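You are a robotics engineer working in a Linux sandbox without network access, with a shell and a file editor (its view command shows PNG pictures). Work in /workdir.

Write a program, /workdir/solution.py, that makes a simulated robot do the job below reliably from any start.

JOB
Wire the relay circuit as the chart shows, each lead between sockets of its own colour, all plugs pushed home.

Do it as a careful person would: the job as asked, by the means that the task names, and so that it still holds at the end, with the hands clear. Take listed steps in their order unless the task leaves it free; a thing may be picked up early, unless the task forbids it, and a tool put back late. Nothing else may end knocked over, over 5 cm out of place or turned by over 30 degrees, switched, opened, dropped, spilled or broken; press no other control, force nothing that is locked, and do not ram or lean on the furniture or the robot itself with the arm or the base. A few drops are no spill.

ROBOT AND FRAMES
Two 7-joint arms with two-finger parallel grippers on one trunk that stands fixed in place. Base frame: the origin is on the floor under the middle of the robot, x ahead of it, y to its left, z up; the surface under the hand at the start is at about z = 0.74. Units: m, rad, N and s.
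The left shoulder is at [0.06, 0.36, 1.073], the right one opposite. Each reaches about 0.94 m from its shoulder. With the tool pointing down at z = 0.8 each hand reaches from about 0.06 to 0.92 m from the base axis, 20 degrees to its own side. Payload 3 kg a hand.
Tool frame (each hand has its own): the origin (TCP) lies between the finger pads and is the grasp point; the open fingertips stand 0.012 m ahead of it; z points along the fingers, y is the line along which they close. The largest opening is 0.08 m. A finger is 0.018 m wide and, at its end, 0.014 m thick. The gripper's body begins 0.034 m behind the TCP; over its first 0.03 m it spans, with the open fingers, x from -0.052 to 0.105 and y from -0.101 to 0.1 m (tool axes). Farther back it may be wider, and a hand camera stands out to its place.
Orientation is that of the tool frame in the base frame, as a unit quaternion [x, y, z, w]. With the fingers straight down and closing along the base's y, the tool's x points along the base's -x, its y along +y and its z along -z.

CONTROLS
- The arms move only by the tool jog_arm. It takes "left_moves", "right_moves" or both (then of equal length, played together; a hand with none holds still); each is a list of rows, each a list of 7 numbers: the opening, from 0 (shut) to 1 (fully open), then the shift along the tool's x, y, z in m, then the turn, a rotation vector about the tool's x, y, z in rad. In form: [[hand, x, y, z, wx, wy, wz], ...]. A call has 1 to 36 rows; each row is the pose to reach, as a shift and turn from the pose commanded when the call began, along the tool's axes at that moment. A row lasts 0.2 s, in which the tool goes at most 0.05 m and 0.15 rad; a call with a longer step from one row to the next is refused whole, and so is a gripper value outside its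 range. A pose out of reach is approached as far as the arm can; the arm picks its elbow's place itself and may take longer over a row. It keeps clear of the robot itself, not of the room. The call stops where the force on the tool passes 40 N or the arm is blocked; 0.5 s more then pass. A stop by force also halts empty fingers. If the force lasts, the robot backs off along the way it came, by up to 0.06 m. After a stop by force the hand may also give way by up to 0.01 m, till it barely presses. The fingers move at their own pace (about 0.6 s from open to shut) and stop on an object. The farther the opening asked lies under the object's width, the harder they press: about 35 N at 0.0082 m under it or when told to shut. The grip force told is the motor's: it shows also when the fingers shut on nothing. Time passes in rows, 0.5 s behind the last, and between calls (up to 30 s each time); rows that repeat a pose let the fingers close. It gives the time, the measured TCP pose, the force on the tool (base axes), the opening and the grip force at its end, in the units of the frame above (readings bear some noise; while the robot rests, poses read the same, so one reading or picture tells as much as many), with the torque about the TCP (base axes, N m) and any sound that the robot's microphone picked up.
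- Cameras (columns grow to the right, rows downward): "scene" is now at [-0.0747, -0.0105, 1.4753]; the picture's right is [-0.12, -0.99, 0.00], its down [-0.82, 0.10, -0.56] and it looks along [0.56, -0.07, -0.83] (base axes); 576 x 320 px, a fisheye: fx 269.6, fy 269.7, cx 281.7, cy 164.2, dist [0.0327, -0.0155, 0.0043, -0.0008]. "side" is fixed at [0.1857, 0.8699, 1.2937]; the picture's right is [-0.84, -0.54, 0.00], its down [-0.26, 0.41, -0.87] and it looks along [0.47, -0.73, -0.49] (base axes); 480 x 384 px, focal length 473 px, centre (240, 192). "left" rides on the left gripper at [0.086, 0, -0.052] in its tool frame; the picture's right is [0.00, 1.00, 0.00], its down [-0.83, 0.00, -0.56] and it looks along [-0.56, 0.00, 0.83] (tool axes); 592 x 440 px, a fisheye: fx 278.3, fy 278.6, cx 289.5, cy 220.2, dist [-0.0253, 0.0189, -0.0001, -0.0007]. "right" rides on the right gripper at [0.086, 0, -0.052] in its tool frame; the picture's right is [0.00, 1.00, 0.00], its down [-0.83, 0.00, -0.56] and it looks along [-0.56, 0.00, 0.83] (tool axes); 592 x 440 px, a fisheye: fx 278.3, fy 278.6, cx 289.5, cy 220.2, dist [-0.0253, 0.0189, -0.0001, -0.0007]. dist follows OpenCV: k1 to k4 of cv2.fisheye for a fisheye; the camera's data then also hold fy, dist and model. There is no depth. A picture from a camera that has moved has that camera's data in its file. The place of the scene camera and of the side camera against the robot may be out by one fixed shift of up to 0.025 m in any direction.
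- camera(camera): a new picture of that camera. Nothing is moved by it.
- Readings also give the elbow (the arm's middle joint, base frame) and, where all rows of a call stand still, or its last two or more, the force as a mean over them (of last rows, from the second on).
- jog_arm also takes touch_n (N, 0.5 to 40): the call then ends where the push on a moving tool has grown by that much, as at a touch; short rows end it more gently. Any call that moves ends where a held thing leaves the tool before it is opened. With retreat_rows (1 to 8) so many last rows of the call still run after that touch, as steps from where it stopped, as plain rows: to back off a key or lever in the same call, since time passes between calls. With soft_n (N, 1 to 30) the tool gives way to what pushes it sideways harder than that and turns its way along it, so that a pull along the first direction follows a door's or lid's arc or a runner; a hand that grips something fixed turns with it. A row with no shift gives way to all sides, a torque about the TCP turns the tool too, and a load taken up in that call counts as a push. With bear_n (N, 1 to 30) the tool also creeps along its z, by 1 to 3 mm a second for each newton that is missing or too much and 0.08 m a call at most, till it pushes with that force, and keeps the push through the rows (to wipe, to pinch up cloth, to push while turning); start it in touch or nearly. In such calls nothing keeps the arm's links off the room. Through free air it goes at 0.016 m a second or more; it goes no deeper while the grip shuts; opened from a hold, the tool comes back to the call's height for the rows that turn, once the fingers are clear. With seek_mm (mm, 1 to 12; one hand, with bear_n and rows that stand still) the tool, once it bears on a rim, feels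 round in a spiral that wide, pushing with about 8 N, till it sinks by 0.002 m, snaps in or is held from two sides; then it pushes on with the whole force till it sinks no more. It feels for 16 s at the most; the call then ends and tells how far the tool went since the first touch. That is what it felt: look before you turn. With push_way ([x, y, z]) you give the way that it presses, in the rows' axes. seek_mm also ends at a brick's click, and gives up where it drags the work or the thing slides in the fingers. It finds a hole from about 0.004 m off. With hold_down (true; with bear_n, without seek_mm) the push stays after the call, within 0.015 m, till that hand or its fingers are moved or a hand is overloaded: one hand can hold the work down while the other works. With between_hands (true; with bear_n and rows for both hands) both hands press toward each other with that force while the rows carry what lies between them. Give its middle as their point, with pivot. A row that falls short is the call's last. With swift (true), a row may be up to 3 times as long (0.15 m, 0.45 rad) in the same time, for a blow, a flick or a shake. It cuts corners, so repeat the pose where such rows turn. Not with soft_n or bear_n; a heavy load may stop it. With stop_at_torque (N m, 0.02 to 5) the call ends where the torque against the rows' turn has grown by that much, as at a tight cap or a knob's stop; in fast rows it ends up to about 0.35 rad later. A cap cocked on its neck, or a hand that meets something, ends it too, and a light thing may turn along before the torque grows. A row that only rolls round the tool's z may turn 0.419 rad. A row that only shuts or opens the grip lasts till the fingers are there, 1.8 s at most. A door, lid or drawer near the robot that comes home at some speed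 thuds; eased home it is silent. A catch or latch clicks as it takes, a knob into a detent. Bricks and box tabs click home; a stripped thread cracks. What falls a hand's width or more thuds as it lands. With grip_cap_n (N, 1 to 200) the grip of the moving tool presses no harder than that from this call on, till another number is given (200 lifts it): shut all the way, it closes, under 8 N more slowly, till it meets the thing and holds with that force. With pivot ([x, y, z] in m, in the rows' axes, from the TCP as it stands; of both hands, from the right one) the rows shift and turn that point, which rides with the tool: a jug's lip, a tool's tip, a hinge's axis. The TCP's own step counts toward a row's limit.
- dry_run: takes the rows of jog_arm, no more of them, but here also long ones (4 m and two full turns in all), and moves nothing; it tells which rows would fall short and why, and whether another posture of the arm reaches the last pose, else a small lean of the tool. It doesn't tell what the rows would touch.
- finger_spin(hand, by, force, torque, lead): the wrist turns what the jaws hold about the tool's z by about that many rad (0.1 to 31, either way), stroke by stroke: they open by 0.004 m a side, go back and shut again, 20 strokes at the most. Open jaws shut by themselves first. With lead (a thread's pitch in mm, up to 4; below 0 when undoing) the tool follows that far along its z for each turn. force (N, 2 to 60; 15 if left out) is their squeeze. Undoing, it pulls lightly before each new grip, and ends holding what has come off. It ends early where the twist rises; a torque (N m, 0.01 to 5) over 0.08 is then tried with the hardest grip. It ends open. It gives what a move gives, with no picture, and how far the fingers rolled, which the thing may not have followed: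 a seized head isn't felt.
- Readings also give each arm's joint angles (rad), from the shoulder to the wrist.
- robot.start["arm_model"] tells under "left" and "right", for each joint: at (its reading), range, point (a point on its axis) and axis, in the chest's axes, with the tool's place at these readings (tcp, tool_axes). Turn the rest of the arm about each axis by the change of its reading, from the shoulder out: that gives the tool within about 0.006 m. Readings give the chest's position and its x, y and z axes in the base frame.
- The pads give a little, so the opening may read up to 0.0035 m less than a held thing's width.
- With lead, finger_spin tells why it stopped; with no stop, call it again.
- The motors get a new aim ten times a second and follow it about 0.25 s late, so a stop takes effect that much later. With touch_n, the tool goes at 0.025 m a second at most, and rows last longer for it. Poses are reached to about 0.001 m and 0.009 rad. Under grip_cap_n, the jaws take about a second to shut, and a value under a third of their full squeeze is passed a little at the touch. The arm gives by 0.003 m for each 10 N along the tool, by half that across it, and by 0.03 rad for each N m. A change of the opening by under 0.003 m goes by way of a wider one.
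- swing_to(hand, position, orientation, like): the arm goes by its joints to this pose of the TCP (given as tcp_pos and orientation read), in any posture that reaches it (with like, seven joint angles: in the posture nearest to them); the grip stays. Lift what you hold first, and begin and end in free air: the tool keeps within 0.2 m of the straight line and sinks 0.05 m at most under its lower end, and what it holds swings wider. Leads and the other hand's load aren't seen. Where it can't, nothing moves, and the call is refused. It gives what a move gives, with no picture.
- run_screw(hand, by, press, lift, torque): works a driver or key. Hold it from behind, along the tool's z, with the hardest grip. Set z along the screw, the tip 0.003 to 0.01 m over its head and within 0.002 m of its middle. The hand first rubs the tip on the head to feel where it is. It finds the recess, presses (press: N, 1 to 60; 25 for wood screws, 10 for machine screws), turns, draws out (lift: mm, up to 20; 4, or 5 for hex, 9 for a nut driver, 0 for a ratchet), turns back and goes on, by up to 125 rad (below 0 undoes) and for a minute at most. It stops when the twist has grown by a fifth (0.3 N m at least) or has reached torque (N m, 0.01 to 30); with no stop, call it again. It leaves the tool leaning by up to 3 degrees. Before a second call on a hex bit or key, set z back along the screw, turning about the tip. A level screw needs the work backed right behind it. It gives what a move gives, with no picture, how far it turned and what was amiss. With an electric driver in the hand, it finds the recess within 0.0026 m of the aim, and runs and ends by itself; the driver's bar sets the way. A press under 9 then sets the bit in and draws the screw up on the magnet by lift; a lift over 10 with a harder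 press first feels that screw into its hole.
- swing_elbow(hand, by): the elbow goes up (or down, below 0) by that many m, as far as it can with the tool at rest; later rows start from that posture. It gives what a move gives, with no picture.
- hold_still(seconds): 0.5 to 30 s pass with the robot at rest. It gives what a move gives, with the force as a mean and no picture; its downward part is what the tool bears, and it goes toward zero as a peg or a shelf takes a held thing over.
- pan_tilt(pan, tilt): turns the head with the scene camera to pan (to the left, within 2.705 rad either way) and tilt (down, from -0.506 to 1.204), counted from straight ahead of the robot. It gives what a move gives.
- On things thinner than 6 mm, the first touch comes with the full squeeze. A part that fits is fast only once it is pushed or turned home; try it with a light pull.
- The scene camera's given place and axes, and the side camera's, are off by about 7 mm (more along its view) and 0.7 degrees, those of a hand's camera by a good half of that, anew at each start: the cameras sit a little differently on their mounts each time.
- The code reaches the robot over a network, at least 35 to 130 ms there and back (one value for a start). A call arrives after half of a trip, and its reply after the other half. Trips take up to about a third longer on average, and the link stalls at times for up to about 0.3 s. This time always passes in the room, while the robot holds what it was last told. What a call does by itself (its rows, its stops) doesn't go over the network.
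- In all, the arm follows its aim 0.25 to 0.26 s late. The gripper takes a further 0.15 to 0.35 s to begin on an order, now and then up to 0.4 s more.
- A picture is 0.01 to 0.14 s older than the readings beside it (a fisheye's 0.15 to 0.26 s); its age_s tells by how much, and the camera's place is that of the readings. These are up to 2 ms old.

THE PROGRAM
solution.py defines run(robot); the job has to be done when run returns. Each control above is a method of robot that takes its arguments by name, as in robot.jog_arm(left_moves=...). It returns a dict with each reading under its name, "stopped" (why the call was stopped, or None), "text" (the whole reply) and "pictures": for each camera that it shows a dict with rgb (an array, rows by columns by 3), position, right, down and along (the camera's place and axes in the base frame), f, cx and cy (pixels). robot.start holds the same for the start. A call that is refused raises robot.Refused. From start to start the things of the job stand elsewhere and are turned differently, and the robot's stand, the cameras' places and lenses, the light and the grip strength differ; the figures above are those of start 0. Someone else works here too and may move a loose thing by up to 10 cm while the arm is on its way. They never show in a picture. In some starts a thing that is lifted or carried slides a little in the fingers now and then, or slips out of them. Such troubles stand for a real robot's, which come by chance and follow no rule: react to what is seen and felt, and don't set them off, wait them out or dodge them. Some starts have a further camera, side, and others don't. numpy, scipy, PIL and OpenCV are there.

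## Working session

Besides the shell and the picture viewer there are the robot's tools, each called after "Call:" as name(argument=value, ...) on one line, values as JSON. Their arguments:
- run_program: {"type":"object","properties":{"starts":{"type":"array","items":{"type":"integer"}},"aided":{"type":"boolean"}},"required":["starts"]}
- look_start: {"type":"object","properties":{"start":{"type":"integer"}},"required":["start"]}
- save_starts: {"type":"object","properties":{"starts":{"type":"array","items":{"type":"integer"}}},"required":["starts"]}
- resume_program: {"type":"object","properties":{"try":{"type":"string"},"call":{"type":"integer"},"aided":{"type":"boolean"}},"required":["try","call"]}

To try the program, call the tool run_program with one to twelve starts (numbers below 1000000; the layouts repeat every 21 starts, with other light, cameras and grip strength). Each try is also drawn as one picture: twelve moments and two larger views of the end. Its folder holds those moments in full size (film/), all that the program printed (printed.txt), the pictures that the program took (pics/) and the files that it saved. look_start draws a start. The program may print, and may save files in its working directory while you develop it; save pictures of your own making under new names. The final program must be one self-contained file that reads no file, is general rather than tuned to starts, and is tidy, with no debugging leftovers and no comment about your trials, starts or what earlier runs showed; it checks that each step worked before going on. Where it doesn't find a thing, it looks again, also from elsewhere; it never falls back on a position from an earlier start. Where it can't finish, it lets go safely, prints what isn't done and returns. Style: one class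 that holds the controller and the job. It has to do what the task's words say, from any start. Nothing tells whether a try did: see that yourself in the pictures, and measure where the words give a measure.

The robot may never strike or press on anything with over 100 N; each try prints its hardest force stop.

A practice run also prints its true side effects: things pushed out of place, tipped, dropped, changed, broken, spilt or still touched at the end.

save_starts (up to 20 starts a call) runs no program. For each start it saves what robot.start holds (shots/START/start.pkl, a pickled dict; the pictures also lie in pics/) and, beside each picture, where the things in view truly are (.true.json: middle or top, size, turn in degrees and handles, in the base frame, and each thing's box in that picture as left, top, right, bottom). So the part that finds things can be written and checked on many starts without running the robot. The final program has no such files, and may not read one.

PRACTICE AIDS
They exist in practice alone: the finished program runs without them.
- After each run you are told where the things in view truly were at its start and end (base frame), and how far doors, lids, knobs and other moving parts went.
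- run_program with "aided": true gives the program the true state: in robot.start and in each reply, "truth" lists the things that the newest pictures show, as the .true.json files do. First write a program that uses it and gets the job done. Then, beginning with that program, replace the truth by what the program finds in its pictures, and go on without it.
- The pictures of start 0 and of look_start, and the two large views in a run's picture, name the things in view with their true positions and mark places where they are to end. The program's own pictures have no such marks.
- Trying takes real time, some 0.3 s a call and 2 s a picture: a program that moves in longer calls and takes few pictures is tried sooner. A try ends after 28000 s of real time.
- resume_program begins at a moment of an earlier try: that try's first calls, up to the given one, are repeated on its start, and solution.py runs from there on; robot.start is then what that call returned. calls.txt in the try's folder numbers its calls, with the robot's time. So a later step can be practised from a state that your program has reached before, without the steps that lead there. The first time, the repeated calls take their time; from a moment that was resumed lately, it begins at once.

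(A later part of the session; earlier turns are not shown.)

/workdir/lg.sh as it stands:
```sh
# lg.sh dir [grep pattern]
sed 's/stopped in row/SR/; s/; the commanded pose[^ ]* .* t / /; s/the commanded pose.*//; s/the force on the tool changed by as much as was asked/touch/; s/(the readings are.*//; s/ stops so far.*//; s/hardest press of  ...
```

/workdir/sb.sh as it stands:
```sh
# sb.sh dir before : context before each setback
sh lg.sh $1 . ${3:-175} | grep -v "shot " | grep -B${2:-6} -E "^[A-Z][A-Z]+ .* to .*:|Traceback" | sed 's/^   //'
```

```bash
cd /workdir && cat e11.py; sh sb.sh runs/020_start44 3 170 | head -60; grep -n "sits badly" runs/020_start*/printed.txt
```

```text
def run(robot):
    import builtins
    log=open('log.txt','w'); real=builtins.print
    def both(*a,**k):
        real(*a,**k,file=log); log.flush()
        if a and not str(a[0]).startswith(('   ','FIT','DEPTH','CONN','DRAPE','BEND')): real(*[str(x)[:700] for x in a])
    globals()['print']=both
    globals().update(PATIENCE=8)
    class W(RelayWirer):
        def fit_held(s,*a):
            r=RelayWirer.fit_held(s,*a); print('FIT',r[0],np.degrees(lean_of(r[1])),r[2]); return r
        def push_home(s,hand,seated):
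            r=RelayWirer.push_home(s,hand,seated); print('DEPTH',(s.pose(hand)-seated)[:3],s.readings.get('heard')); return r
        def inspect(s):
            RelayWirer.inspect(s); print('CONNECTED',len(s.plugged))
        def lay_out(s,hand,*a):
            print('BEND',s.held[hand].plug.bend); return RelayWirer.lay_out(s,hand,*a)
        def pick(s,plugs,holds,goal):
            if FORCE and holds is SLANTED_HOLDS and len(s.plugged)%2 and s.readings['time']<FORCE: return None
            return RelayWirer.pick(s,plugs,holds,goal)
    robot=Spy(robot); w=W(robot); robot.w=w
    try:
        w.work()
    except Exception:
        print(traceback.format_exc()[-600:])
    print('plugged',len(w.plugged),'real %.0f'%(time.time()-robot.t0))
    robot.save()
FORCE=0
ASKEW=np.radians(30)
_order=[n for e in WIRING for n in e]
def tilt_over(name,pin):
    i=_order.index(name); lean=lean_of(pin)
    if i in (5,7,9,11): t=np.radians(58 if i in (7,11) else 0) or lean-np.radians(9)
    else: t=lean-np.radians([5,7,9,11,6,0,8,0,12,0,-0.0,0][i])
    if i==10: t=lean+np.radians(8)
    return t
_sp=RelayWirer.seated_pose
def sp(s,name,front,pin):
    print('   ASKEW %s %.1f tilt %.1f'%(name,np.degrees(lean_of(pin)-tilt_over(name,pin)),np.degrees(tilt_over(name,pin)))); return _sp(s,name,front,pin)
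RelayWirer.seated_pose=sp
[483] look_from t=855.1 L4 [0.615, 0.2194, 1.0118] F[-0.18, 0.36, -0.36] op20.7 elb0.33 q[0.3, 0.3, -0.3, 0.8, 1.4]  
FIT [ 0.0141 -0.      0.0182] 57.76252667421522 25
[486] swing t=859.8 L18 [0.5211, 0.4226, 1.0434] F[0.1, 0.8, 0.0] op20.7 elb0.37 q[0.2, -0.1, -0.3, -0.0, 1.3]  
VALVE Y- to SUPPLY 0V b: the plug sits badly in the fingers
--
FIT [ 0.0172 -0.      0.0279] 45.747750251960184 26
[510] swing t=904.8 L19 [0.5278, 0.4085, 1.0378] F[0.5, -0.1, 0.4] op20.7 elb0.37 q[0.3, -0.1, -0.3, -0.1, 1.2]   HP:38 N
[511] swing t=905.5 L1 [0.5203, 0.4193, 1.04] F[0.0, 0.6, 0.4] op20.7 elb0.38 q[0.2, -0.1, -0.4, -0.1, 1.3]   HP:38 N
VALVE Y- to SUPPLY 0V b: the plug sits badly in the fingers
--
FIT [ 0.0126 -0.      0.0151] 59.8313024983192 27
[538] swing t=954.7 L19 [0.5262, 0.4072, 1.0376] F[-0.3, -0.4, 0.6] op20.7 elb0.38 q[0.3, -0.1, -0.4, -0.1, 1.2]   HP:38 N
[539] swing t=955.5 L1 [0.5208, 0.4204, 1.0405] F[0.4, -1.4, 0.6] op20.7 elb0.38 q[0.3, -0.1, -0.4, -0.1, 1.3]   HP:38 N
VALVE Y- to SUPPLY 0V b: the plug sits badly in the fingers
--
FIT [ 0.014  -0.      0.0154] 58.72984301675888 25
[566] swing t=1002.2 L19 [0.5277, 0.4086, 1.0379] F[1.4, 0.0, 0.5] op20.7 elb0.38 q[0.4, -0.1, -0.5, -0.1, 1.2]   HP:38 N
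[567] swing t=1003.0 L1 [0.5215, 0.421, 1.0404] F[-0.3, -0.9, 0.2] op20.7 elb0.38 q[0.4, -0.1, -0.5, -0.1, 1.3]   HP:38 N
VALVE Y- to SUPPLY 0V b: the plug sits badly in the fingers
--
FIT [0.0123 0.     0.015 ] 58.35906420024504 27
[594] swing t=1049.6 L19 [0.5229, 0.4088, 1.0344] F[0.1, -0.7, -0.5] op20.7 elb0.38 q[0.4, -0.1, -0.5, -0.1, 1.2]   HP:38 N
[595] swing t=1050.6 L2 [0.521, 0.4202, 1.0409] F[0.1, -0.5, 0.3] op20.7 elb0.38 q[0.4, -0.1, -0.5, -0.1, 1.3]   HP:38 N
VALVE Y- to SUPPLY 0V b: the plug sits badly in the fingers
--
[620] look_from t=1094.2 L6 [0.6522, 0.1997, 1.0132] F[0.05, 0.02, 0.11] op20.7 elb0.29 q[0.5, 0.5, -0.5, 0.8, 1.7]   HP:38 N
FIT [ 0.0133 -0.      0.0153] 58.868857811824164 25
[623] swing t=1098.9 L0 [0.5202, 0.4197, 1.0396] F[-0.4, 0.6, -0.1] op20.7 elb0.37 q[0.1, -0.1, -0.2, -0.0, 1.3]   HP:38 N
VALVE Y- to SUPPLY 0V b: the plug sits badly in the fingers
--
FIT [ 0.0131 -0.      0.0153] 57.40402268970877 26
[649] swing t=1145.2 L19 [0.5276, 0.4114, 1.0408] F[0.2, 0.4, 0.5] op20.7 elb0.37 q[0.1, -0.1, -0.2, -0.1, 1.2]   HP:38 N
[650] swing t=1145.9 L1 [0.5197, 0.4201, 1.0382] F[-0.2, 0.7, -0.9] op20.7 elb0.37 q[0.1, -0.1, -0.2, -0.0, 1.3]   HP:38 N
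VALVE Y- to SUPPLY 0V b: the plug sits badly in the fingers
--
[714] swing t=1261.7 R0 [0.4342, -0.0607, 1.0018] F[-0.1, -0.3, 0.5] op20.5 elb-0.31 q[0.3, -0.0, 0.3, 0.1, 1.1]   HP:38 N
[715] look_from t=1262.8 R3 [0.434, -0.0614, 1.0028] F[0.15, 0.18, -0.05] op20.5 elb-0.31 q[0.3, -0.0, 0.3, 0.1, 1.1]   HP:38 N
[717] look_closely t=1265.9 R11 [0.373, -0.1485, 0.8242] F[-0.06, 0.33, -0.77] op49.7 elb-0.3 q[0.2, 0.4, 0.2, 0.2, 1.2]   HP:38 N
RELAY A2 to SUPPLY 0V a: a plug can't be gripped where it was seen
runs/020_start44/printed.txt:1:VALVE Y- to SUPPLY 0V b: the plug sits badly in the fingers
runs/020_start44/printed.txt:2:VALVE Y- to SUPPLY 0V b: the plug sits badly in the fingers
runs/020_start44/printed.txt:3:VALVE Y- to SUPPLY 0V b: the plug sits badly in the fingers
runs/020_start44/printed.txt:4:VALVE Y- to SUPPLY 0V b: the plug sits badly in the fingers
runs/020_start44/printed.txt:5:VALVE Y- to SUPPLY 0V b: the plug sits badly in the fingers
runs/020_start44/printed.txt:6:VALVE Y- to SUPPLY 0V b: the plug sits badly in the fingers
runs/020_start44/printed.txt:7:VALVE Y- to SUPPLY 0V b: the plug sits badly in the fingers
runs/020_start47/printed.txt:1:RELAY 11 to SUPPLY 24V b: the plug sits badly in the fingers
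runs/020_start52/printed.txt:1:SUPPLY 24V a to SENSOR IN: the plug sits badly in the fingers
runs/020_start52/printed.txt:2:VALVE Y- to SUPPLY 0V b: the plug sits badly in the fingers
runs/020_start57/printed.txt:2:RELAY A1 to SENSOR OUT: the plug sits badly in the fingers
runs/020_start57/printed.txt:3:RELAY A2 to SUPPLY 0V a: the plug sits badly in the fingers
runs/020_start59/printed.txt:2:VALVE Y+ to RELAY 14: the plug sits badly in the fingers
runs/020_start61/printed.txt:1:RELAY 11 to SUPPLY 24V b: the plug sits badly in the fingers
```

```bash
cd /workdir && for s in 44 52 57 59 61 47; do echo == $s; awk '/\] swivel/{sw=1} /look_from\/take_/{sw=0} /^FIT/{printf "%s%s:%.0f/%s ", (sw?"S":"-"), "", $(NF-1), $NF} /^CONNECTED/{printf "| "} /^[A-Z]+ .* to /{printf "X "} END{print ""}' runs/020_start$s/log.txt; done; for s in runs/019_start*; do echo == $s; awk '/\] swivel/{sw=1} /look_from\/take_/{sw=0} /^FIT/{printf "%s%s:%.0f/%s ", (sw?"S":"-"), "", $(NF-1), $NF} /^CONNECTED/{printf "| "} /^[A-Z]+ .* to /{printf "X "} END{print ""}' $s/log.txt; done
```

```text
== 44
-:40/26 -:46/27 | -:55/25 -:46/27 | -:45/28 -:46/27 | -:48/27 -:45/28 | -:46/29 S:58/17 S:56/20 S:58/22 S:57/19 S:57/27 S:58/25 X -:46/26 -:46/25 -:46/26 X -:58/26 -:58/18 -:60/27 X -:58/24 -:58/19 -:59/25 X -:57/23 -:56/16 -:58/27 X -:59/24 -:58/19 -:59/25 X -:57/18 -:56/18 -:57/26 X -:49/27 | X -:50/21 -:41/23 -:46/28 | 
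== 52
-:44/25 -:44/28 | -:45/29 -:57/22 -:56/17 -:57/27 X -:45/28 | -:41/27 -:46/29 | -:42/27 -:44/29 | -:46/29 -:49/27 -:50/23 -:48/28 X -:29/24 | -:46/24 -:44/28 | 
== 57
-:46/28 -:45/27 | -:42/26 X -:55/24 | -:42/27 -:63/28 -:63/25 -:61/27 X -:46/25 | -:42/27 -:47/24 | -:41/26 -:51/25 | -:46/28 -:56/24 -:53/10 -:56/22 X -:47/28 | 
== 59
-:42/27 -:45/29 | -:46/27 -:45/27 | -:43/27 -:40/24 X -:44/28 | -:45/29 -:56/26 -:56/20 -:56/28 -:58/27 -:57/26 -:57/20 X -:40/27 | -:44/29 -:45/27 | -:44/28 -:50/27 | 
== 61
-:50/23 -:69/19 -:70/18 -:72/27 X -:45/29 | -:42/23 -:45/27 | -:41/27 -:44/25 -:47/21 -:48/25 | X -:41/27 -:46/28 | X -:45/27 -:50/27 | -:49/29 -:45/27 | 
== 47
-:41/26 -:50/26 -:50/19 -:49/27 X -:45/28 | -:45/27 -:47/27 | -:43/26 -:43/23 -:44/27 | -:39/27 -:50/25 | -:42/26 -:45/27 | -:45/27 -:28/20 -:49/15 -:28/23 | 
== runs/019_start45
-:52/27 S:49/28 | -:43/27 S:54/25 | -:41/27 -:47/22 | -:40/27 -:46/24 | -:47/26 -:45/27 | -:41/27 -:65/20 -:46/14 -:49/27 | 
== runs/019_start53
-:42/26 S:54/24 | -:45/27 S:46/28 | -:40/26 -:52/26 | X -:35/20 -:31/15 -:36/25 S:51/27 | -:43/25 -:44/27 | X X -:44/28 -:44/26 -:44/24 -:44/26 X -:47/25 | 
```

```bash
cd /workdir && cat >> ls.py <<'E'
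    import os
    if os.environ.get('ALL'):
        np.set_printoptions(precision=1,suppress=True,linewidth=150)
        print(R[(R[:,2]>52)|(R[:,2]<38)]); print('normal',np.percentile(R[(R[:,2]<=52)&(R[:,2]>=38)],[10,50,90],axis=0))
E
ALL=1 python3 ls.py 020; python3 ls.py 021 016 017
```

```text
020 158 cols: start tail lean along below opening z fz
heads 72 [[39.3, 40.6, 43.0, 45.9, 49.3], [20.4, 21.8, 23.4, 24.6, 26.0], [5.5, 6.4, 8.0, 9.2, 10.0]]
tails 86 [[32.5, 44.3, 46.2, 56.8, 60.0], [15.5, 18.4, 21.1, 24.2, 26.0], [4.4, 6.5, 8.3, 9.5, 11.2]]
[[44.   0.  54.5 20.4  6.4 11.6 14.9  0.1]
 [44.   1.  58.1 22.2  5.7 12.  16.5  3.2]
 [44.   1.  58.5 18.9  6.3 12.1 15.   0. ]
 [44.   1.  58.5 19.8  6.4 12.  15.  -0.1]
 [44.   1.  57.4 19.   6.5 11.9 15.1 -0.2]
 [44.   1.  58.9 19.7  5.2 12.2 15.   0.1]
 [44.   1.  57.4 19.3  5.8 12.  15.   0.3]
 [46.   1.  34.2 23.4  4.8 11.7 15.2  0.1]
 [47.   1.  28.3 24.4  2.8 11.6 14.9  0.1]
 [49.   1.  54.2 18.2  7.1 11.8 15.  -0.3]
 [50.   1.  53.4 19.2  8.3 11.9 15.  -0.1]
 [50.   1.  52.  16.7  8.7 12.2 14.9  0.6]
 [52.   1.  57.2 19.4  7.6 12.1 15.   0.4]
 [52.   1.  28.5 24.7  3.4 12.4 15.   0.4]
 [57.   1.  54.7 19.5  7.1 12.  15.1  0.9]
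 [57.   1.  62.6 19.8 13.9 11.6 15.   0.2]
 [57.   1.  56.4 21.5  6.5 11.9 15.1 -0. ]
 [59.   1.  55.5 18.6  7.7 11.7 14.9  0.1]
 [61.   1.  72.  12.8 13.8 11.8 15.   0.2]]
normal [[44.   0.  41.  19.   6.8 11.5 14.9 -0.1]
 [51.   0.  44.9 22.5  8.2 11.9 15.   0.1]
 [59.   1.  49.  24.5  9.4 12.2 15.2  0.4]]
021 41 cols: start tail lean along below opening z fz
heads 23 [[28.3, 38.2, 42.3, 45.9, 49.2], [21.5, 22.2, 23.7, 24.3, 25.0], [3.3, 7.7, 8.7, 9.9, 10.5]]
tails 18 [[35.7, 42.4, 45.7, 53.7, 61.4], [17.5, 19.5, 21.9, 24.5, 25.3], [6.3, 8.1, 9.1, 9.9, 10.6]]
016 144 cols: start tail lean along below opening z fz
heads 74 [[35.8, 38.6, 42.0, 45.5, 49.2], [19.4, 20.4, 22.1, 24.0, 24.4], [5.4, 6.0, 7.6, 9.2, 9.9]]
tails 70 [[42.9, 43.4, 45.6, 51.5, 54.7], [15.5, 16.8, 20.4, 22.4, 23.5], [6.8, 7.1, 8.9, 9.8, 10.2]]
017 100 cols: start tail lean along below opening z fz
heads 52 [[28.8, 37.2, 40.8, 45.5, 46.3], [19.9, 20.6, 22.3, 23.8, 24.6], [2.7, 5.3, 7.0, 8.3, 10.1]]
tails 48 [[43.2, 44.0, 45.8, 51.0, 52.7], [16.0, 17.2, 20.2, 22.4, 23.0], [6.3, 7.1, 7.9, 8.9, 9.4]]
```

```bash
cd /workdir && grep -n "SLANT =\|ASKEW" solution.py; ls -la --time-style=full-iso src solution.py runs/021_start43 | head -30; grep -n "^SLANT" runs/021_start43/*.py old/v*/a_head.py
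```

```text
85:SLANT = np.radians(47)
86:ASKEW = np.radians(5)  # how far from upright a pin may be pushed in
189:    return abs(tilt_over(name, pin) - lean_of(pin)) < ASKEW and 0.016 < front @ pin < 0.031
1318:ASKEW=np.radians(30)
1328:    print('   ASKEW %s %.1f tilt %.1f'%(name,np.degrees(lean_of(pin)-tilt_over(name,pin)),np.degrees(tilt_over(name,pin)))); return _sp(s,name,front,pin)
-rw-r--r-- 1 agent agent 65626 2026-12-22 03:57:07.569404665 +0000 solution.py

runs/021_start43:
total 218696
drwxr-xr-x  4 agent agent      4096 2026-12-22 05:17:00.337358074 +0000 .
drwxr-xr-x 86 agent agent      4096 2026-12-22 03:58:07.545404082 +0000 ..
-rw-r--r--  1 agent agent     28639 1970-01-01 00:00:00.000000000 +0000 calls.txt
drwxr-xr-x  2 agent agent      4096 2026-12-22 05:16:59.949358078 +0000 film
-rw-r--r--  1 agent agent   1242270 1970-01-01 00:00:00.000000000 +0000 film.png
-rw-r--r--  1 agent agent    190682 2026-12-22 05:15:21.405359036 +0000 log.txt
drwxr-xr-x  2 agent agent     20480 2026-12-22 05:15:17.928351102 +0000 pics
-rw-r--r--  1 agent agent       909 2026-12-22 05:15:21.405359036 +0000 printed.txt
-rw-r--r--  1 agent agent 222365577 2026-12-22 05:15:21.641359033 +0000 shots.pkl
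-rw-r--r--  1 agent agent     65626 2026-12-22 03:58:07.554767627 +0000 solution.py

src:
total 80
drwxr-xr-x  2 agent agent  4096 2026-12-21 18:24:56.834544557 +0000 .
drwxr-xr-x 10 agent agent  4096 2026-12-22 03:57:07.545404665 +0000 ..
-rw-r--r--  1 agent agent 20688 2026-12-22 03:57:07.532809777 +0000 a_head.py
-rw-r--r--  1 agent agent 13573 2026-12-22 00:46:42.806083566 +0000 b_motion.py
-rw-r--r--  1 agent agent 27297 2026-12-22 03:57:07.534790099 +0000 c_job.py
-rw-r--r--  1 agent agent  2213 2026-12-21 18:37:44.421437853 +0000 dev.py
runs/021_start43/solution.py:85:SLANT = np.radians(47)
runs/021_start43/solution.py:94:SLANTED_HOLDS = (Hold(0.023, PICK_OPENING, True), Hold(0.023, NARROW_OPENING, True))
old/v1/a_head.py:82:SLANT = np.radians(45)
old/v2/a_head.py:84:SLANT = np.radians(45)
old/v2/a_head.py:92:SLANTED_HOLDS = (Hold(0.024, PICK_OPENING), Hold(0.024, NARROW_OPENING))
old/v3/a_head.py:85:SLANT = np.radians(45)
old/v3/a_head.py:93:SLANTED_HOLDS = (Hold(0.024, PICK_OPENING), Hold(0.024, NARROW_OPENING))
old/v4/a_head.py:85:SLANT = np.radians(45)
old/v4/a_head.py:93:SLANTED_HOLDS = (Hold(0.022, PICK_OPENING), Hold(0.022, NARROW_OPENING))
old/v5/a_head.py:85:SLANT = np.radians(45)
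old/v5/a_head.py:93:SLANTED_HOLDS = (Hold(0.022, PICK_OPENING, True), Hold(0.022, NARROW_OPENING, True))
old/v6/a_head.py:85:SLANT = np.radians(45)
old/v6/a_head.py:93:SLANTED_HOLDS = (Hold(0.023, PICK_OPENING, True), Hold(0.023, NARROW_OPENING, True))
```

```bash
cd /workdir && cat runs/021_start50/printed.txt; grep -n "force" runs/021_start50/log.txt | cut -c1-260 | head; 
```

```text
RELAY 11 to SUPPLY 24V b: the plug didn't go home in RELAY 11
RELAY A1 to SENSOR OUT: the plug didn't go home in RELAY A1
RELAY A1 to SENSOR OUT: the plug didn't go home in RELAY A1
RELAY A1 to SENSOR OUT: the plug didn't go home in SENSOR OUT
VALVE Y+ to RELAY 14: the plug didn't go home in RELAY 14
VALVE Y+ to RELAY 14: the plug didn't go home in RELAY 14
VALVE Y+ to RELAY 14: the plug sits badly in the fingers
RELAY A2 to SUPPLY 0V a: the plug didn't go home in RELAY A2
RELAY A2 to SUPPLY 0V a: the plug didn't go home in RELAY A2
RELAY A2 to SUPPLY 0V a: the plug didn't go home in RELAY A2
RELAY A2 to SUPPLY 0V a: the right hand didn't get through: stopped in row 5 (right hand): the force on the tool passed its limit at 49 N (the readings are from after the stop); the commanded pose is now the measured one
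RELAY A2 to SUPPLY 0V a: the lead's free plug couldn't be had
RELAY A2 to SUPPLY 0V a: the plug didn't go home in RELAY A2
RELAY A2 to SUPPLY 0V a: a plug slipped out of the right hand
RELAY A2 to SUPPLY 0V a: the plug didn't go home in RELAY A2
Not done: RELAY A2 to SUPPLY 0V a
plugged 10 real 7289
49:   [48] lower t=80.3 real 3/154 R13 [0.39, -0.1996, 0.755] F[-0.6, -0.4, -0.1] op25.9 elb-0.3 q[0.2, 0.6, 0.2, -0.0, 1.2] stopped in row 10 (right hand): the force on the tool changed by as much as was asked; the commanded pose now  
142:   [127] lower t=250.1 real 5/555 R7 [0.3887, -0.2016, 0.7556] F[-0.1, -0.9, -0.6] op11.8 elb-0.31 q[0.1, 0.4, 0.3, -0.1, 0.4] stopped in row 7 (right hand): the force on the tool changed by as much as was asked; the commanded pose now l 
151:   [136] lower t=262.8 real 3/572 R13 [0.3928, -0.2028, 0.7548] F[0.2, -1.0, -0.2] op25.8 elb-0.32 q[0.1, 0.6, 0.2, 0.1, 1.1] stopped in row 10 (right hand): the force on the tool changed by as much as was asked; the commanded pose now  
215:   [192] lower t=367.8 real 4/795 R14 [0.3921, -0.0913, 0.7549] F[0.2, 0.2, 0.2] op25.8 elb-0.29 q[0.1, 0.7, 0.4, -0.0, 1.2] stopped in row 11 (right hand): the force on the tool changed by as much as was asked; the commanded pose now  
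262:   [234] lower t=452.4 real 3/944 R7 [0.3877, -0.0935, 0.7592] F[-1.2, -0.7, 0.8] op11.5 elb-0.29 q[0.2, 0.5, 0.4, -0.2, 0.5] stopped in row 7 (right hand): the force on the tool changed by as much as was asked; the commanded pose now l 
271:   [243] lower t=465.6 real 3/962 R13 [0.3862, -0.096, 0.7548] F[0.7, 0.0, 1.1] op25.4 elb-0.3 q[0.1, 0.7, 0.4, 0.0, 1.2] stopped in row 10 (right hand): the force on the tool changed by as much as was asked; the commanded pose now  
295:   [264] lower t=514.9 real 4/1041 L13 [0.4283, 0.0584, 0.755] F[0.0, -0.9, 0.2] op25.6 elb0.27 q[0.3, 0.8, 0.3, 0.3, 1.2] stopped in row 10 (left hand): the force on the tool changed by as much as was asked; the commanded pose now l 
343:   [307] lower t=604.7 real 3/1198 R7 [0.388, -0.1871, 0.7555] F[0.6, 0.0, 0.7] op11.8 elb-0.32 q[0.1, 0.4, 0.3, -0.2, 0.4] stopped in row 7 (right hand): the force on the tool changed by as much as was asked; the commanded pose now l 
352:   [316] lower t=617.8 real 3/1213 R13 [0.3932, -0.1864, 0.7549] F[-0.1, 0.3, -0.6] op25.5 elb-0.32 q[0.0, 0.6, 0.4, -0.1, 1.2] stopped in row 11 (right hand): the force on the tool changed by as much as was asked; the commanded pose now  
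393:   [349] sweep t=700.6 real 3/1377 R5 [0.6461, -0.0469, 0.843] F[0.4, 0.1, -0.6] op11.9 elb-0.16 q[1.1, 0.7, -0.6, -0.3, -0.0] stopped in row 2 (right hand): the force on the tool changed by as much as was asked; the commanded pose now l 
```

```bash
cd /workdir && grep -n "passed its limit" runs/021_start50/log.txt | cut -c1-200; n=$(grep -n "passed its limit at 49" runs/021_start50/log.txt | head -1 | cut -d: -f1); sed -n "$((n-16)),$((n+8))p" runs/021_start50/log.txt | cut -c1-210
```

```text
1765:   [1548] plug_in t=3371.6 real 7/6298 R5 [0.5788, 0.023, 0.9123] F[8.8, -3.3, -1.0] op11.9 elb-0.07 q[1.8, 1.0, -1.1, -0.1, -0.2] stopped in row 5 (right hand): the force on the tool passed its 
1766:RELAY A2 to SUPPLY 0V a: the right hand didn't get through: stopped in row 5 (right hand): the force on the tool passed its limit at 49 N (the readings are from after the stop); the commanded pos
1767:   [1549] set_down t=3373.8 real 5/6304 R21 [0.5858, -0.0005, 0.934] F[11.7, -1.6, -4.7] op11.9 elb-0.11 q[1.7, 0.8, -1.1, -0.2, -0.2] stopped in row 3 (right hand): the force on the tool passed 
   [1533] drape t=3343.8 real 6/6226 R8 [0.5598, -0.0233, 1.138] F[-0.9, 0.3, -0.8] op11.9 elb-0.2 q[2.4, 0.6, -1.9, -0.5, 0.1]  
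   [1534] drape t=3346.1 real 6/6232 R8 [0.7671, -0.0861, 1.1084] F[-0.1, 0.4, -0.9] op11.9 elb-0.2 q[1.2, 0.5, -0.9, -0.5, 0.0]  
   [1535] drape t=3348.6 real 6/6239 R6 [0.7657, -0.0291, 0.9406] F[0.2, -0.2, 0.1] op11.9 elb-0.11 q[1.2, 1.0, -1.0, -0.3, -0.2]  
   [1536] drape t=3350.4 real 5/6243 R6 [0.6062, 0.0341, 0.9177] F[8.0, -3.5, -0.6] op11.9 elb-0.06 q[1.8, 1.1, -1.2, -0.1, -0.2]  
   [1537] plug_in t=3351.5 real 3/6246 R3 [0.6054, 0.0368, 0.8578] F[12.5, -6.9, 3.0] op11.9 elb-0.05 q[1.7, 1.2, -1.1, -0.0, -0.2]  
   [1538] sweep t=3352.7 real 3/6250 R3 [0.6053, 0.0356, 0.8381] F[17.7, -10.4, 8.4] op11.9 elb-0.04 q[1.7, 1.2, -1.1, -0.0, -0.2]  
   [1539] sweep t=3353.8 real 3/6253 R36 [0.6075, 0.0326, 0.8391] F[10.2, -6.1, 4.8] op11.9 elb-0.04 q[1.7, 1.2, -1.1, -0.0, -0.3] stopped in row 3 (right hand): the force on the tool changed by as much as was 
   [1540] sweep t=3355.4 real 4/6257 R5 [0.603, 0.0377, 0.8662] F[11.5, -6.9, 1.9] op11.9 elb-0.04 q[1.7, 1.2, -1.1, -0.0, -0.2]  
   [1541] push_home t=3356.5 real 3/6260 R3 [0.6058, 0.0357, 0.8401] F[16.5, -9.4, 7.7] op11.9 elb-0.04 q[1.7, 1.2, -1.1, -0.0, -0.2]  
   [1542] settle t=3357.3 real 2/6262 R1 [0.6057, 0.0363, 0.8384] F[17.8, -10.8, 6.8] op11.9 elb-0.04 q[1.7, 1.2, -1.1, 0.0, -0.2]  
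   [1543] settle t=3358.0 real 2/6264 R1 [0.6047, 0.0373, 0.8381] F[18.5, -10.3, 8.5] op11.9 elb-0.04 q[1.7, 1.2, -1.1, 0.0, -0.2]  
   [1544] settle t=3358.8 real 2/6266 R1 [0.6045, 0.0377, 0.8381] F[19.3, -12.7, 9.4] op11.9 elb-0.04 q[1.7, 1.2, -1.1, 0.0, -0.2]  
   [1545] settle t=3359.5 real 2/6268 R1 [0.6032, 0.038, 0.8383] F[20.9, -13.4, 9.3] op11.9 elb-0.04 q[1.7, 1.2, -1.1, 0.0, -0.2]  
   [1546] push_home t=3367.1 real 19/6287 R3 [0.6285, 0.0281, 0.8355] F[6.25, -4.95, 8.08] op11.9 elb-0.04 q[1.6, 1.2, -1.0, 0.1, -0.2]   the right tool went since the first touch:[0.0254, -0.0094, -0.0029]
DEPTH [ 0.0249 -0.0098  0.0166] None
   [1547] plug_in t=3369.1 real 4/6291 R7 [0.6284, 0.0277, 0.862] F[0.9, -1.1, -0.4] op11.9 elb-0.05 q[1.7, 1.2, -1.1, 0.1, -0.2]  
   [1548] plug_in t=3371.6 real 7/6298 R5 [0.5788, 0.023, 0.9123] F[8.8, -3.3, -1.0] op11.9 elb-0.07 q[1.8, 1.0, -1.1, -0.1, -0.2] stopped in row 5 (right hand): the force on the tool passed its limit at 49 N (
RELAY A2 to SUPPLY 0V a: the right hand didn't get through: stopped in row 5 (right hand): the force on the tool passed its limit at 49 N (the readings are from after the stop); the commanded pose is now the me
   [1549] set_down t=3373.8 real 5/6304 R21 [0.5858, -0.0005, 0.934] F[11.7, -1.6, -4.7] op11.9 elb-0.11 q[1.7, 0.8, -1.1, -0.2, -0.2] stopped in row 3 (right hand): the force on the tool passed its limit at 57
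   [1550] grip t=3376.8 real 7/6311 R1 [0.5878, -0.0005, 0.9332] F[0.92, 0.23, -0.4] op21.1 elb-0.11 q[1.7, 0.8, -1.1, -0.2, -0.2]   right hand out of reach, approached as far as the arm can:row 1 (row 1: the a
   [1551] grip t=3377.5 real 2/6312 R1 [0.5878, -0.0005, 0.9332] F[0.0, 0.1, 0.29] op21.1 elb-0.11 q[1.7, 0.8, -1.1, -0.2, -0.2]   stops so far:2, the hardest at 57 N
   [1552] swing t=3378.5 real 2/6314 R2 [0.5815, 0.0011, 1.0014] F[-0.2, 0.4, 0.2] op21.1 elb-0.14 q[1.9, 0.6, -1.3, -0.2, -0.1]   stops so far:2, the hardest at 57 N
   [1553] swing t=3382.4 real 4/6318 R0 [0.5197, -0.4304, 1.0402] F[0.1, 0.2, 0.2] op21.1 elb-0.37 q[-0.1, -0.1, -0.1, -0.0, 1.3]   stops so far:2, the hardest at 57 N
   [1554] swing t=3384.3 real 2/6320 R0 [0.4353, -0.0459, 1.0025] F[-0.2, 0.3, 0.2] op21.1 elb-0.31 q[0.3, -0.0, 0.3, 0.1, 1.1]   stops so far:2, the hardest at 57 N
   [1555] look_from t=3385.4 real 1/6321 R3 [0.4354, -0.0473, 1.0032] F[0.27, 0.24, 0.15] op21.1 elb-0.31 q[0.3, -0.0, 0.3, 0.1, 1.1]   stops so far:2, the hardest at 57 N
```

```bash
cd /workdir && cat > eb.py <<'E'
import re,sys,glob,numpy as np
for run in sys.argv[1:]:
    for f in sorted(glob.glob(f'runs/{run}_start*/log.txt')):
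        rows=[]
        for l in open(f):
            for m in re.finditer(r' ([LR])\d+ \[([^\]]*)\] F\[([^\]]*)\] op\S+ elb(\S+) q\[([^\]]*)\]',l):
                s=1 if m[1]=='L' else -1
                F=[float(x) for x in m[3].split(',')]
                rows.append((s*float(m[4]),np.linalg.norm(F[:2]),l.split()[0],l.split()[1],m[1],m[5],m[2]))
        rows.sort()
        n=sum(r[0]<0.12 for r in rows)
        print(f.split('/')[1],'n<.12:',n,'min',rows[0][0],rows[0][2:],'maxF(<.15) %.1f'%max([r[1] for r in rows if r[0]<.15],default=0))
E
python3 eb.py 020 021 019 017 016
```

```text
020_start43 n<.12: 54 min 0.04 ('[178]', 'grip', 'L', '1.6, 1.4, -1.1, 2.6, 0.3', '0.6623, 0.1614, 0.8199') maxF(<.15) 1.8
020_start44 n<.12: 70 min 0.05 ('[289]', 'grip', 'L', '1.6, 1.2, -1.1, 2.4, 0.3', '0.6116, 0.1612, 0.821') maxF(<.15) 1.7
020_start46 n<.12: 57 min 0.05 ('[422]', 'grip', 'R', '1.6, 1.2, -1.1, 2.2, 0.4', '0.6138, -0.1711, 0.822') maxF(<.15) 1.7
020_start47 n<.12: 39 min 0.06 ('[401]', 'grip', 'R', '1.6, 1.1, -1.1, 2.3, 0.3', '0.6135, -0.1706, 0.8237') maxF(<.15) 2.3
020_start49 n<.12: 51 min 0.05 ('[388]', 'grip', 'R', '1.6, 1.3, -1.1, 2.3, 0.4', '0.6621, -0.1711, 0.8223') maxF(<.15) 2.1
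020_start50 n<.12: 51 min 0.05 ('[275]', 'grip', 'R', '1.6, 1.3, -1.1, 2.3, 0.4', '0.6616, -0.1714, 0.8226') maxF(<.15) 2.0
020_start51 n<.12: 75 min 0.04 ('[334]', 'grip', 'R', '1.7, 1.3, -1.1, 2.6, 0.3', '0.6125, -0.1484, 0.8181') maxF(<.15) 1.9
020_start52 n<.12: 74 min 0.04 ('[394]', 'grip', 'R', '1.7, 1.3, -1.2, 2.5, 0.5', '0.6117, -0.2203, 0.8237') maxF(<.15) 1.8
020_start55 n<.12: 50 min 0.04 ('[356]', 'grip', 'R', '1.7, 1.2, -1.1, 2.3, 0.4', '0.6123, -0.1708, 0.8234') maxF(<.15) 1.7
020_start57 n<.12: 54 min 0.05 ('[207]', 'grip', 'L', '1.5, 1.3, -1.1, 2.7, 0.4', '0.6635, 0.2115, 0.8199') maxF(<.15) 2.0
020_start59 n<.12: 92 min 0.04 ('[349]', 'sweep', 'R', '1.7, 1.3, -1.1, 2.5, 0.3', '0.6161, -0.1469, 0.8369') maxF(<.15) 2.1
020_start61 n<.12: 20 min 0.07 ('[530]', 'push_home', 'R', '1.4, 1.1, -1.1, -0.6, -0.4', '0.6613, -0.056, 0.8234') maxF(<.15) 1.7
021_start43 n<.12: 187 min 0.04 ('[707]', 'grip', 'R', '1.6, 1.2, -1.0, 0.1, -0.5', '0.6097, -0.0478, 0.8182') maxF(<.15) 6.0
021_start50 n<.12: 287 min 0.04 ('[1526]', 'push_home', 'R', '1.7, 1.3, -1.1, -0.4, -0.2', '0.6046, 0.0399, 0.8305') maxF(<.15) 24.8
019_start45 n<.12: 37 min 0.08 ('[128]', 'plug_in', 'R', '1.4, 1.0, -0.9, -0.4, -0.1', '0.6759, 0.0458, 0.855') maxF(<.15) 1.7
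019_start53 n<.12: 71 min 0.04 ('[452]', 'grip', 'R', '1.7, 1.3, -1.1, 2.6, 0.3', '0.6128, -0.1483, 0.821') maxF(<.15) 1.8
017_start42 n<.12: 56 min 0.05 ('[249]', 'grip', 'L', '1.6, 1.2, -1.1, 2.5, 0.4', '0.612, 0.2113, 0.8192') maxF(<.15) 2.1
017_start45 n<.12: 33 min 0.07 ('[354]', 'grip', 'L', '1.4, 1.1, -1.0, -0.7, -0.1', '0.6631, -0.0479, 0.8196') maxF(<.15) 2.1
017_start48 n<.12: 80 min 0.05 ('[80]', 'push_home', 'R', '1.5, 1.2, -1.1, 2.0, 0.4', '0.6639, -0.1481, 0.8234') maxF(<.15) 2.1
017_start53 n<.12: 127 min 0.05 ('[337]', 'unplug', 'R', '1.5, 1.3, -1.1, 2.4, 0.5', '0.6616, -0.2211, 0.8303') maxF(<.15) 2.2
017_start54 n<.12: 38 min 0.06 ('[300]', 'grip', 'L', '1.5, 1.1, -1.1, 2.5, 0.4', '0.6129, 0.2111, 0.8164') maxF(<.15) 1.6
017_start56 n<.12: 8 min 0.08 ('[494]', 'grip', 'R', '1.3, 1.1, -0.8, -0.1, -0.1', '0.7122, 0.0462, 0.8216') maxF(<.15) 1.7
017_start60 n<.12: 22 min 0.07 ('[469]', 'grip', 'R', '1.4, 1.1, -0.9, -0.0, -0.1', '0.663, 0.046, 0.82') maxF(<.15) 1.4
017_start62 n<.12: 47 min 0.04 ('[388]', 'grip', 'R', '1.7, 1.3, -1.1, 2.3, 0.4', '0.6125, -0.1709, 0.8221') maxF(<.15) 1.7
016_start28 n<.12: 48 min 0.05 ('[344]', 'settle', 'R', '1.6, 1.2, -1.1, 2.1, 0.4', '0.6625, -0.1695, 0.841') maxF(<.15) 1.9
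016_start30 n<.12: 64 min 0.06 ('[381]', 'grip', 'R', '1.6, 1.1, -1.0, 2.4, 0.2', '0.6124, -0.1479, 0.8213') maxF(<.15) 1.8
016_start31 n<.12: 60 min 0.06 ('[291]', 'grip', 'R', '1.5, 1.2, -1.1, 2.2, 0.5', '0.6639, -0.2209, 0.8234') maxF(<.15) 2.2
016_start32 n<.12: 38 min 0.05 ('[390]', 'settle', 'R', '1.5, 1.2, -1.1, 2.4, 0.4', '0.6621, -0.2206, 0.8229') maxF(<.15) 1.9
016_start33 n<.12: 76 min 0.06 ('[178]', 'plug_in', 'L', '1.6, 1.1, -1.1, 2.7, 0.3', '0.6269, 0.212, 0.8465') maxF(<.15) 2.1
016_start34 n<.12: 37 min 0.04 ('[397]', 'push_home', 'R', '1.7, 1.3, -1.1, 2.3, 0.4', '0.6124, -0.1709, 0.8235') maxF(<.15) 2.0
016_start35 n<.12: 25 min 0.08 ('[374]', 'plug_in', 'R', '1.4, 1.0, -0.9, 0.1, -0.3', '0.6746, -0.0479, 0.848') maxF(<.15) 1.5
016_start36 n<.12: 53 min 0.04 ('[271]', 'grip', 'L', '1.7, 1.3, -1.1, 2.7, 0.4', '0.6141, 0.2114, 0.8193') maxF(<.15) 2.7
016_start37 n<.12: 50 min 0.07 ('[167]', 'grip', 'L', '1.4, 1.1, -1.0, 2.6, 0.3', '0.6627, 0.2112, 0.8188') maxF(<.15) 1.8
016_start38 n<.12: 90 min 0.05 ('[427]', 'grip', 'R', '1.6, 1.2, -1.1, 2.4, 0.5', '0.6123, -0.2207, 0.8197') maxF(<.15) 2.0
016_start39 n<.12: 73 min 0.07 ('[370]', 'sweep', 'L', '1.4, 1.1, -0.9, -0.4, -0.1', '0.6861, -0.0521, 0.8366') maxF(<.15) 1.7
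016_start41 n<.12: 33 min 0.05 ('[497]', 'grip', 'R', '1.6, 1.2, -1.1, 2.1, 0.4', '0.6146, -0.1707, 0.823') maxF(<.15) 1.6
```

```bash
cd /workdir && sed -n 1768,1769p runs/021_start50/log.txt | cut -c130-420; grep -n "\[334\] grip" runs/020_start51/log.txt | cut -d: -f1 | while read n; do sed -n "$((n-32)),$((n+4))p" runs/020_start51/log.txt | grep -v "shot" | sed 's/real [0-9/]* //' | cut -c1-150; done
```

```text
]   right hand out of reach, approached as far as the arm can:row 1 (row 1: the arm can't take that pose from this posture; short by 0.0 m and 0.052 rad) stops so far:2, the hardest at 57 N
  stops so far:2, the hardest at 57 N
   [305] push_home t=577.1 R2 [0.6636, -0.2222, 0.8418] F[0.5, -0.6, 0.2] op11.9 elb-0.07 q[1.5, 1.1, -1.1, 2.1, 0.4]  
   [306] settle t=578.0 R1 [0.6638, -0.2214, 0.8409] F[-1.0, 0.9, -0.9] op11.9 elb-0.06 q[1.5, 1.1, -1.1, 2.1, 0.4]  
   [307] settle t=578.8 R1 [0.6634, -0.2212, 0.8418] F[0.3, 0.0, -0.2] op11.9 elb-0.07 q[1.5, 1.1, -1.1, 2.1, 0.5]  
   [308] push_home t=584.1 R3 [0.6636, -0.2213, 0.8214] F[1.22, 0.03, 5.59] op11.9 elb-0.06 q[1.4, 1.2, -1.1, 2.2, 0.4] stopped in row 3 (right hand):
DEPTH [ 0.0005 -0.0002 -0.0005] snap
   [309] grip t=586.2 R1 [0.6636, -0.2213, 0.8214] F[-0.12, 0.23, -0.06] op21.4 elb-0.06 q[1.4, 1.2, -1.1, 2.2, 0.4]  
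   [310] plug_in t=588.0 R2 [0.6305, -0.2207, 0.8586] F[-0.2, 0.0, -0.1] op21.4 elb-0.07 q[1.6, 1.1, -1.2, 2.2, 0.4]  
   [311] plug_in t=590.0 R7 [0.599, -0.2196, 1.0063] F[-0.2, 0.3, 0.2] op21.4 elb-0.13 q[1.9, 0.7, -1.5, 1.6, 0.3]  
   [312] swing t=593.9 R0 [0.4354, -0.1608, 1.0025] F[-0.8, -0.5, 0.3] op21.4 elb-0.33 q[0.1, -0.2, 0.3, 0.2, 1.1]  
   [313] look_from t=595.2 R3 [0.4354, -0.1607, 1.0012] F[0.01, 0.07, 0.42] op21.4 elb-0.33 q[0.1, -0.2, 0.3, 0.2, 1.1]  
   [315] look_closely t=598.8 R12 [0.4343, -0.0974, 0.8249] F[0.22, 0.14, -0.51] op50.1 elb-0.3 q[0.2, 0.5, 0.3, 0.3, 1.2]  
   [317] pick t=600.5 R3 [0.4332, -0.0977, 0.7812] F[-0.3, 1.0, 0.5] op26.2 elb-0.3 q[0.2, 0.6, 0.3, 0.4, 1.1]  
   [318] lower t=603.2 R14 [0.4325, -0.0964, 0.7553] F[-0.4, 0.7, -0.1] op26.2 elb-0.29 q[0.2, 0.7, 0.3, 0.4, 1.1] stopped in row 10 (right hand): the
   [319] grip t=604.4 R1 [0.4317, -0.0962, 0.7552] F[0.03, -0.03, 0.18] op11.9 elb-0.29 q[0.2, 0.7, 0.3, 0.4, 1.1]  
   [320] pick t=605.7 R3 [0.432, -0.0974, 0.815] F[0.5, -1.1, 0.5] op11.9 elb-0.3 q[0.2, 0.5, 0.3, 0.4, 1.2]  
   [321] plug_in t=611.4 R16 [0.536, -0.1477, 0.9191] F[0.2, -0.5, -0.3] op11.9 elb-0.07 q[2.0, 1.0, -1.3, 2.0, 0.3]  
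   [322] look_from t=616.1 L20 [0.6159, 0.0277, 1.0093] F[0.29, -0.39, 0.49] op20.7 elb0.31 q[0.2, 0.4, 0.2, 0.7, 1.2]  
FIT [0.0087 0.     0.0189] 49.75796308506796 24
   [325] swing t=620.5 L0 [0.5194, 0.3203, 1.0398] F[-0.4, -0.4, -0.5] op20.7 elb0.36 q[0.1, -0.1, -0.0, 0.0, 1.3]  
   [326] drape t=623.0 R8 [0.6087, -0.1958, 1.138] F[0.9, 0.1, -0.8] op11.9 elb-0.12 q[2.1, 0.9, -1.8, 1.3, 0.4]  
   [327] drape t=624.8 R6 [0.7717, -0.2547, 1.1285] F[-0.9, 0.4, -0.4] op11.9 elb-0.14 q[1.4, 0.8, -1.4, 1.4, 0.5]  
   [328] drape t=626.9 R7 [0.7692, -0.2026, 0.9359] F[0.8, 0.3, -0.9] op11.9 elb-0.11 q[1.2, 1.0, -1.1, 1.9, 0.3]  
   [329] drape t=628.7 R6 [0.6112, -0.1485, 0.9212] F[-0.4, 0.8, 0.1] op11.9 elb-0.08 q[1.7, 0.9, -1.2, 2.3, 0.2]  
   [330] plug_in t=630.1 R3 [0.6141, -0.1481, 0.8537] F[-0.7, 0.7, 0.1] op11.9 elb-0.05 q[1.7, 1.1, -1.1, 2.5, 0.3]  
   [331] push_home t=631.4 R2 [0.6113, -0.1486, 0.8389] F[0.4, 0.2, -0.4] op11.9 elb-0.05 q[1.7, 1.2, -1.1, 2.5, 0.3]  
   [332] settle t=632.2 R1 [0.6122, -0.1478, 0.8367] F[-0.6, -0.3, -0.1] op11.9 elb-0.05 q[1.7, 1.2, -1.1, 2.5, 0.3]  
   [333] push_home t=637.3 R3 [0.6125, -0.1483, 0.8181] F[0.94, 0.17, 5.28] op11.9 elb-0.04 q[1.7, 1.3, -1.1, 2.6, 0.3] stopped in row 3 (right hand):
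DEPTH [ 0.0002 -0.0002 -0.0004] snap
   [334] grip t=638.9 R1 [0.6125, -0.1484, 0.8181] F[0.21, -0.03, 0.3] op20.6 elb-0.04 q[1.7, 1.3, -1.1, 2.6, 0.3]  
   [335] plug_in t=639.9 R2 [0.5754, -0.1487, 0.8491] F[0.1, 0.0, 1.2] op20.6 elb-0.05 q[1.8, 1.2, -1.1, 2.5, 0.3]  
   [336] plug_in t=641.7 R6 [0.5364, -0.149, 0.9906] F[0.2, -1.1, 0.0] op20.6 elb-0.14 q[2.1, 0.7, -1.4, 2.2, 0.0]  
   [337] swing t=646.0 R0 [0.5136, -0.08, 0.9662] F[-0.5, 0.3, -0.9] op20.6 elb-0.31 q[0.9, 0.0, -0.3, -0.3, 0.5]  
   [338] look_from t=647.2 R3 [0.5135, -0.08, 0.966] F[0.22, -0.01, 0.06] op20.6 elb-0.31 q[0.9, 0.0, -0.4, -0.3, 0.5]  
```

```bash
cd /workdir && python3 - <<'E'
import pickle,numpy as np
s=pickle.load(open('shots/0/start.pkl','rb'))
print(s['arm_model']['right'])
E
cat el.py | head -40
```

```text
{'at': [0.39619, 0.07575, 0.08221, 2.00957, -0.00716, 1.05627, 0.48136], 'range': [[-2.86234, 2.86234], [-1.72788, 1.72788], [-2.86234, 2.86234], [0.10472, 3.03687], [-2.86234, 2.86234], [-0.57596, 3.12414], [-3.64774, 2.07694]], 'point': [[0.06, -0.36, 0.0], [0.06, -0.36, 0.0], [0.0821, -0.3508, 0.3151], [0.1551, -0.3129, 0.3089], [0.4876, -0.1397, 0.1918], [0.4876, -0.1397, 0.1918], [0.5656, -0.0989, 0.0848]], 'axis': [[0.0, 0.0, 1.0], [-0.3859, 0.9225, 0.0], [0.0698, 0.0292, 0.9971], [-0.4602, 0.8878, 0.0062], [0.7715, 0.4034, -0.492], [-0.4633, 0.8862, 0.0], [0.0001, 0.0, -1.0]], 'slides': [False, False, False, False, False, False, False], 'tcp': [0.5656, -0.0989, -0.0152], 'tool_axes': [[-1.0, -0.0003, -0.0001], [-0.0003, 1.0, 0.0], [0.0001, 0.0, -1.0]]}
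import re,sys,glob,collections
for f in sys.argv[1:]:
    out=[]
    for l in open(f+'/log.txt'):
        m=re.match(r'\s+\[(\d+)\] (\w+) ',l)
        for r in re.finditer(r'R\d+ \[([^\]]*)\] F\[[^\]]*\] op\S+ elb(\S+) q(\[[^\]]*\])',l):
            if float(r[2])<-0.415: out.append(f'{m[1]} {m[2]} {[round(float(x),2) for x in r[1].split(",")]} {r[2]} {r[3]}')
    print(f,len(out)); print('\n'.join('   '+o for o in out[:9]))
```

```bash
cd /workdir && cat > eb2.py <<'E'
import re,sys,glob,numpy as np
out=[]
for run in sys.argv[1:]:
    for f in sorted(glob.glob(f'runs/{run}_start*/log.txt')):
        for l in open(f):
            for m in re.finditer(r' ([LR])\d+ \[([^\]]*)\] F\[([^\]]*)\] op\S+ elb(\S+) q\[([^\]]*)\]',l):
                s=1 if m[1]=='L' else -1
                F=[float(x) for x in m[3].split(',')]; q=[float(x) for x in m[5].split(',')]; p=[float(x) for x in m[2].split(',')]
                if s*float(m[4])<0.09 and s*p[1]<0.0 and q[0]>=1.6: out.append((f.split('/')[1],l.split()[0],l.split()[1],m[1],p,m[4],q,round(float(np.linalg.norm(F[:2])),1)))
for o in out[:70]: print(*o)
print(len(out))
E
python3 eb2.py 020 019 017 016 013; echo; python3 eb2.py 021 | awk 'NR%2==0' | head -36
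```

```text
020_start43 [326] plug_in L [0.5758, -0.0481, 0.8528] 0.08 [1.6, 0.9, -1.0, -0.9, -0.1] 0.4
020_start44 [681] plug_in R [0.5749, 0.0452, 0.8553] -0.07 [1.7, 1.0, -1.1, -0.5, -0.1] 0.2
020_start49 [588] plug_in R [0.5767, 0.0368, 0.8585] -0.08 [1.6, 0.9, -1.0, -0.3, -0.1] 0.5
020_start50 [449] plug_in R [0.5774, 0.0379, 0.8588] -0.08 [1.6, 0.9, -1.0, -0.2, -0.1] 0.5
020_start51 [516] sweep R [0.5855, 0.0152, 0.8377] -0.06 [1.6, 1.0, -0.9, 0.5, -0.2] 0.9
020_start55 [234] plug_in R [0.5758, 0.1111, 0.8525] -0.07 [1.6, 1.0, -1.0, -0.4, 0.0] 0.6
019_start53 [288] plug_in R [0.5737, 0.061, 0.8489] -0.06 [1.7, 1.0, -1.1, -0.7, -0.1] 1.0
017_start60 [470] plug_in R [0.6253, 0.0469, 0.8529] -0.07 [1.6, 1.0, -1.0, -0.0, -0.1] 0.9
017_start62 [269] plug_in R [0.577, 0.1115, 0.855] -0.07 [1.6, 1.0, -0.9, -0.2, 0.1] 0.1
016_start36 [350] plug_in R [0.5768, 0.0019, 0.8572] -0.08 [1.6, 0.9, -0.9, 0.2, -0.2] 0.3
016_start36 [428] plug_in R [0.574, 0.0969, 0.8497] -0.07 [1.6, 1.0, -1.0, -0.8, 0.0] 1.2
016_start37 [346] plug_in R [0.5779, 0.001, 0.8506] -0.08 [1.6, 0.9, -0.9, 0.2, -0.2] 0.9
016_start38 [545] sweep R [0.5835, 0.0326, 0.8393] -0.06 [1.7, 1.0, -0.9, 0.5, -0.2] 0.4
013_start2 [551] plug_in R [0.6125, 0.0476, 0.8602] -0.08 [1.6, 0.9, -0.9, 0.1, -0.1] 0.6
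013_start2 [555] plug_in R [0.575, 0.0463, 0.8574] -0.07 [1.7, 1.0, -1.0, 0.1, -0.1] 0.5
013_start8 [294] plug_in R [0.5773, 0.1115, 0.8542] -0.07 [1.6, 1.0, -0.9, -0.1, 0.1] 0.2
16

021_start43 [145] plug_in R [0.6675, 0.0471, 0.8517] -0.04 [1.7, 1.5, -1.1, 0.3, -0.2] 1.2
021_start43 [147] sweep R [0.6404, 0.0205, 0.8339] -0.04 [1.7, 1.5, -1.1, 0.4, -0.3] 0.3
021_start43 [149] sweep R [0.6682, 0.0458, 0.8654] -0.04 [1.7, 1.5, -1.1, 0.4, -0.2] 0.6
021_start43 [151] settle R [0.6677, 0.0461, 0.8353] -0.04 [1.7, 1.5, -1.1, 0.4, -0.2] 0.4
021_start43 [153] plug_in R [0.6676, 0.0463, 0.8634] -0.04 [1.6, 1.4, -1.1, 0.4, -0.2] 0.4
021_start50 [587] plug_in R [0.5364, 0.1109, 0.9203] -0.07 [1.9, 1.0, -1.1, 0.5, 0.1] 0.3
021_start50 [1524] plug_in R [0.6017, 0.0385, 0.856] -0.05 [1.7, 1.2, -1.2, -0.5, -0.2] 0.6
021_start50 [1526] push_home R [0.6046, 0.0399, 0.8305] -0.04 [1.7, 1.3, -1.1, -0.4, -0.2] 0.3
021_start50 [1536] drape R [0.6062, 0.0341, 0.9177] -0.06 [1.8, 1.1, -1.2, -0.1, -0.2] 8.7
021_start50 [1538] sweep R [0.6053, 0.0356, 0.8381] -0.04 [1.7, 1.2, -1.1, -0.0, -0.2] 20.5
021_start50 [1540] sweep R [0.603, 0.0377, 0.8662] -0.04 [1.7, 1.2, -1.1, -0.0, -0.2] 13.4
021_start50 [1542] settle R [0.6057, 0.0363, 0.8384] -0.04 [1.7, 1.2, -1.1, 0.0, -0.2] 20.8
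021_start50 [1544] settle R [0.6045, 0.0377, 0.8381] -0.04 [1.7, 1.2, -1.1, 0.0, -0.2] 23.1
021_start50 [1546] push_home R [0.6285, 0.0281, 0.8355] -0.04 [1.6, 1.2, -1.0, 0.1, -0.2] 8.0
021_start50 [1548] plug_in R [0.5788, 0.023, 0.9123] -0.07 [1.8, 1.0, -1.1, -0.1, -0.2] 9.4
```

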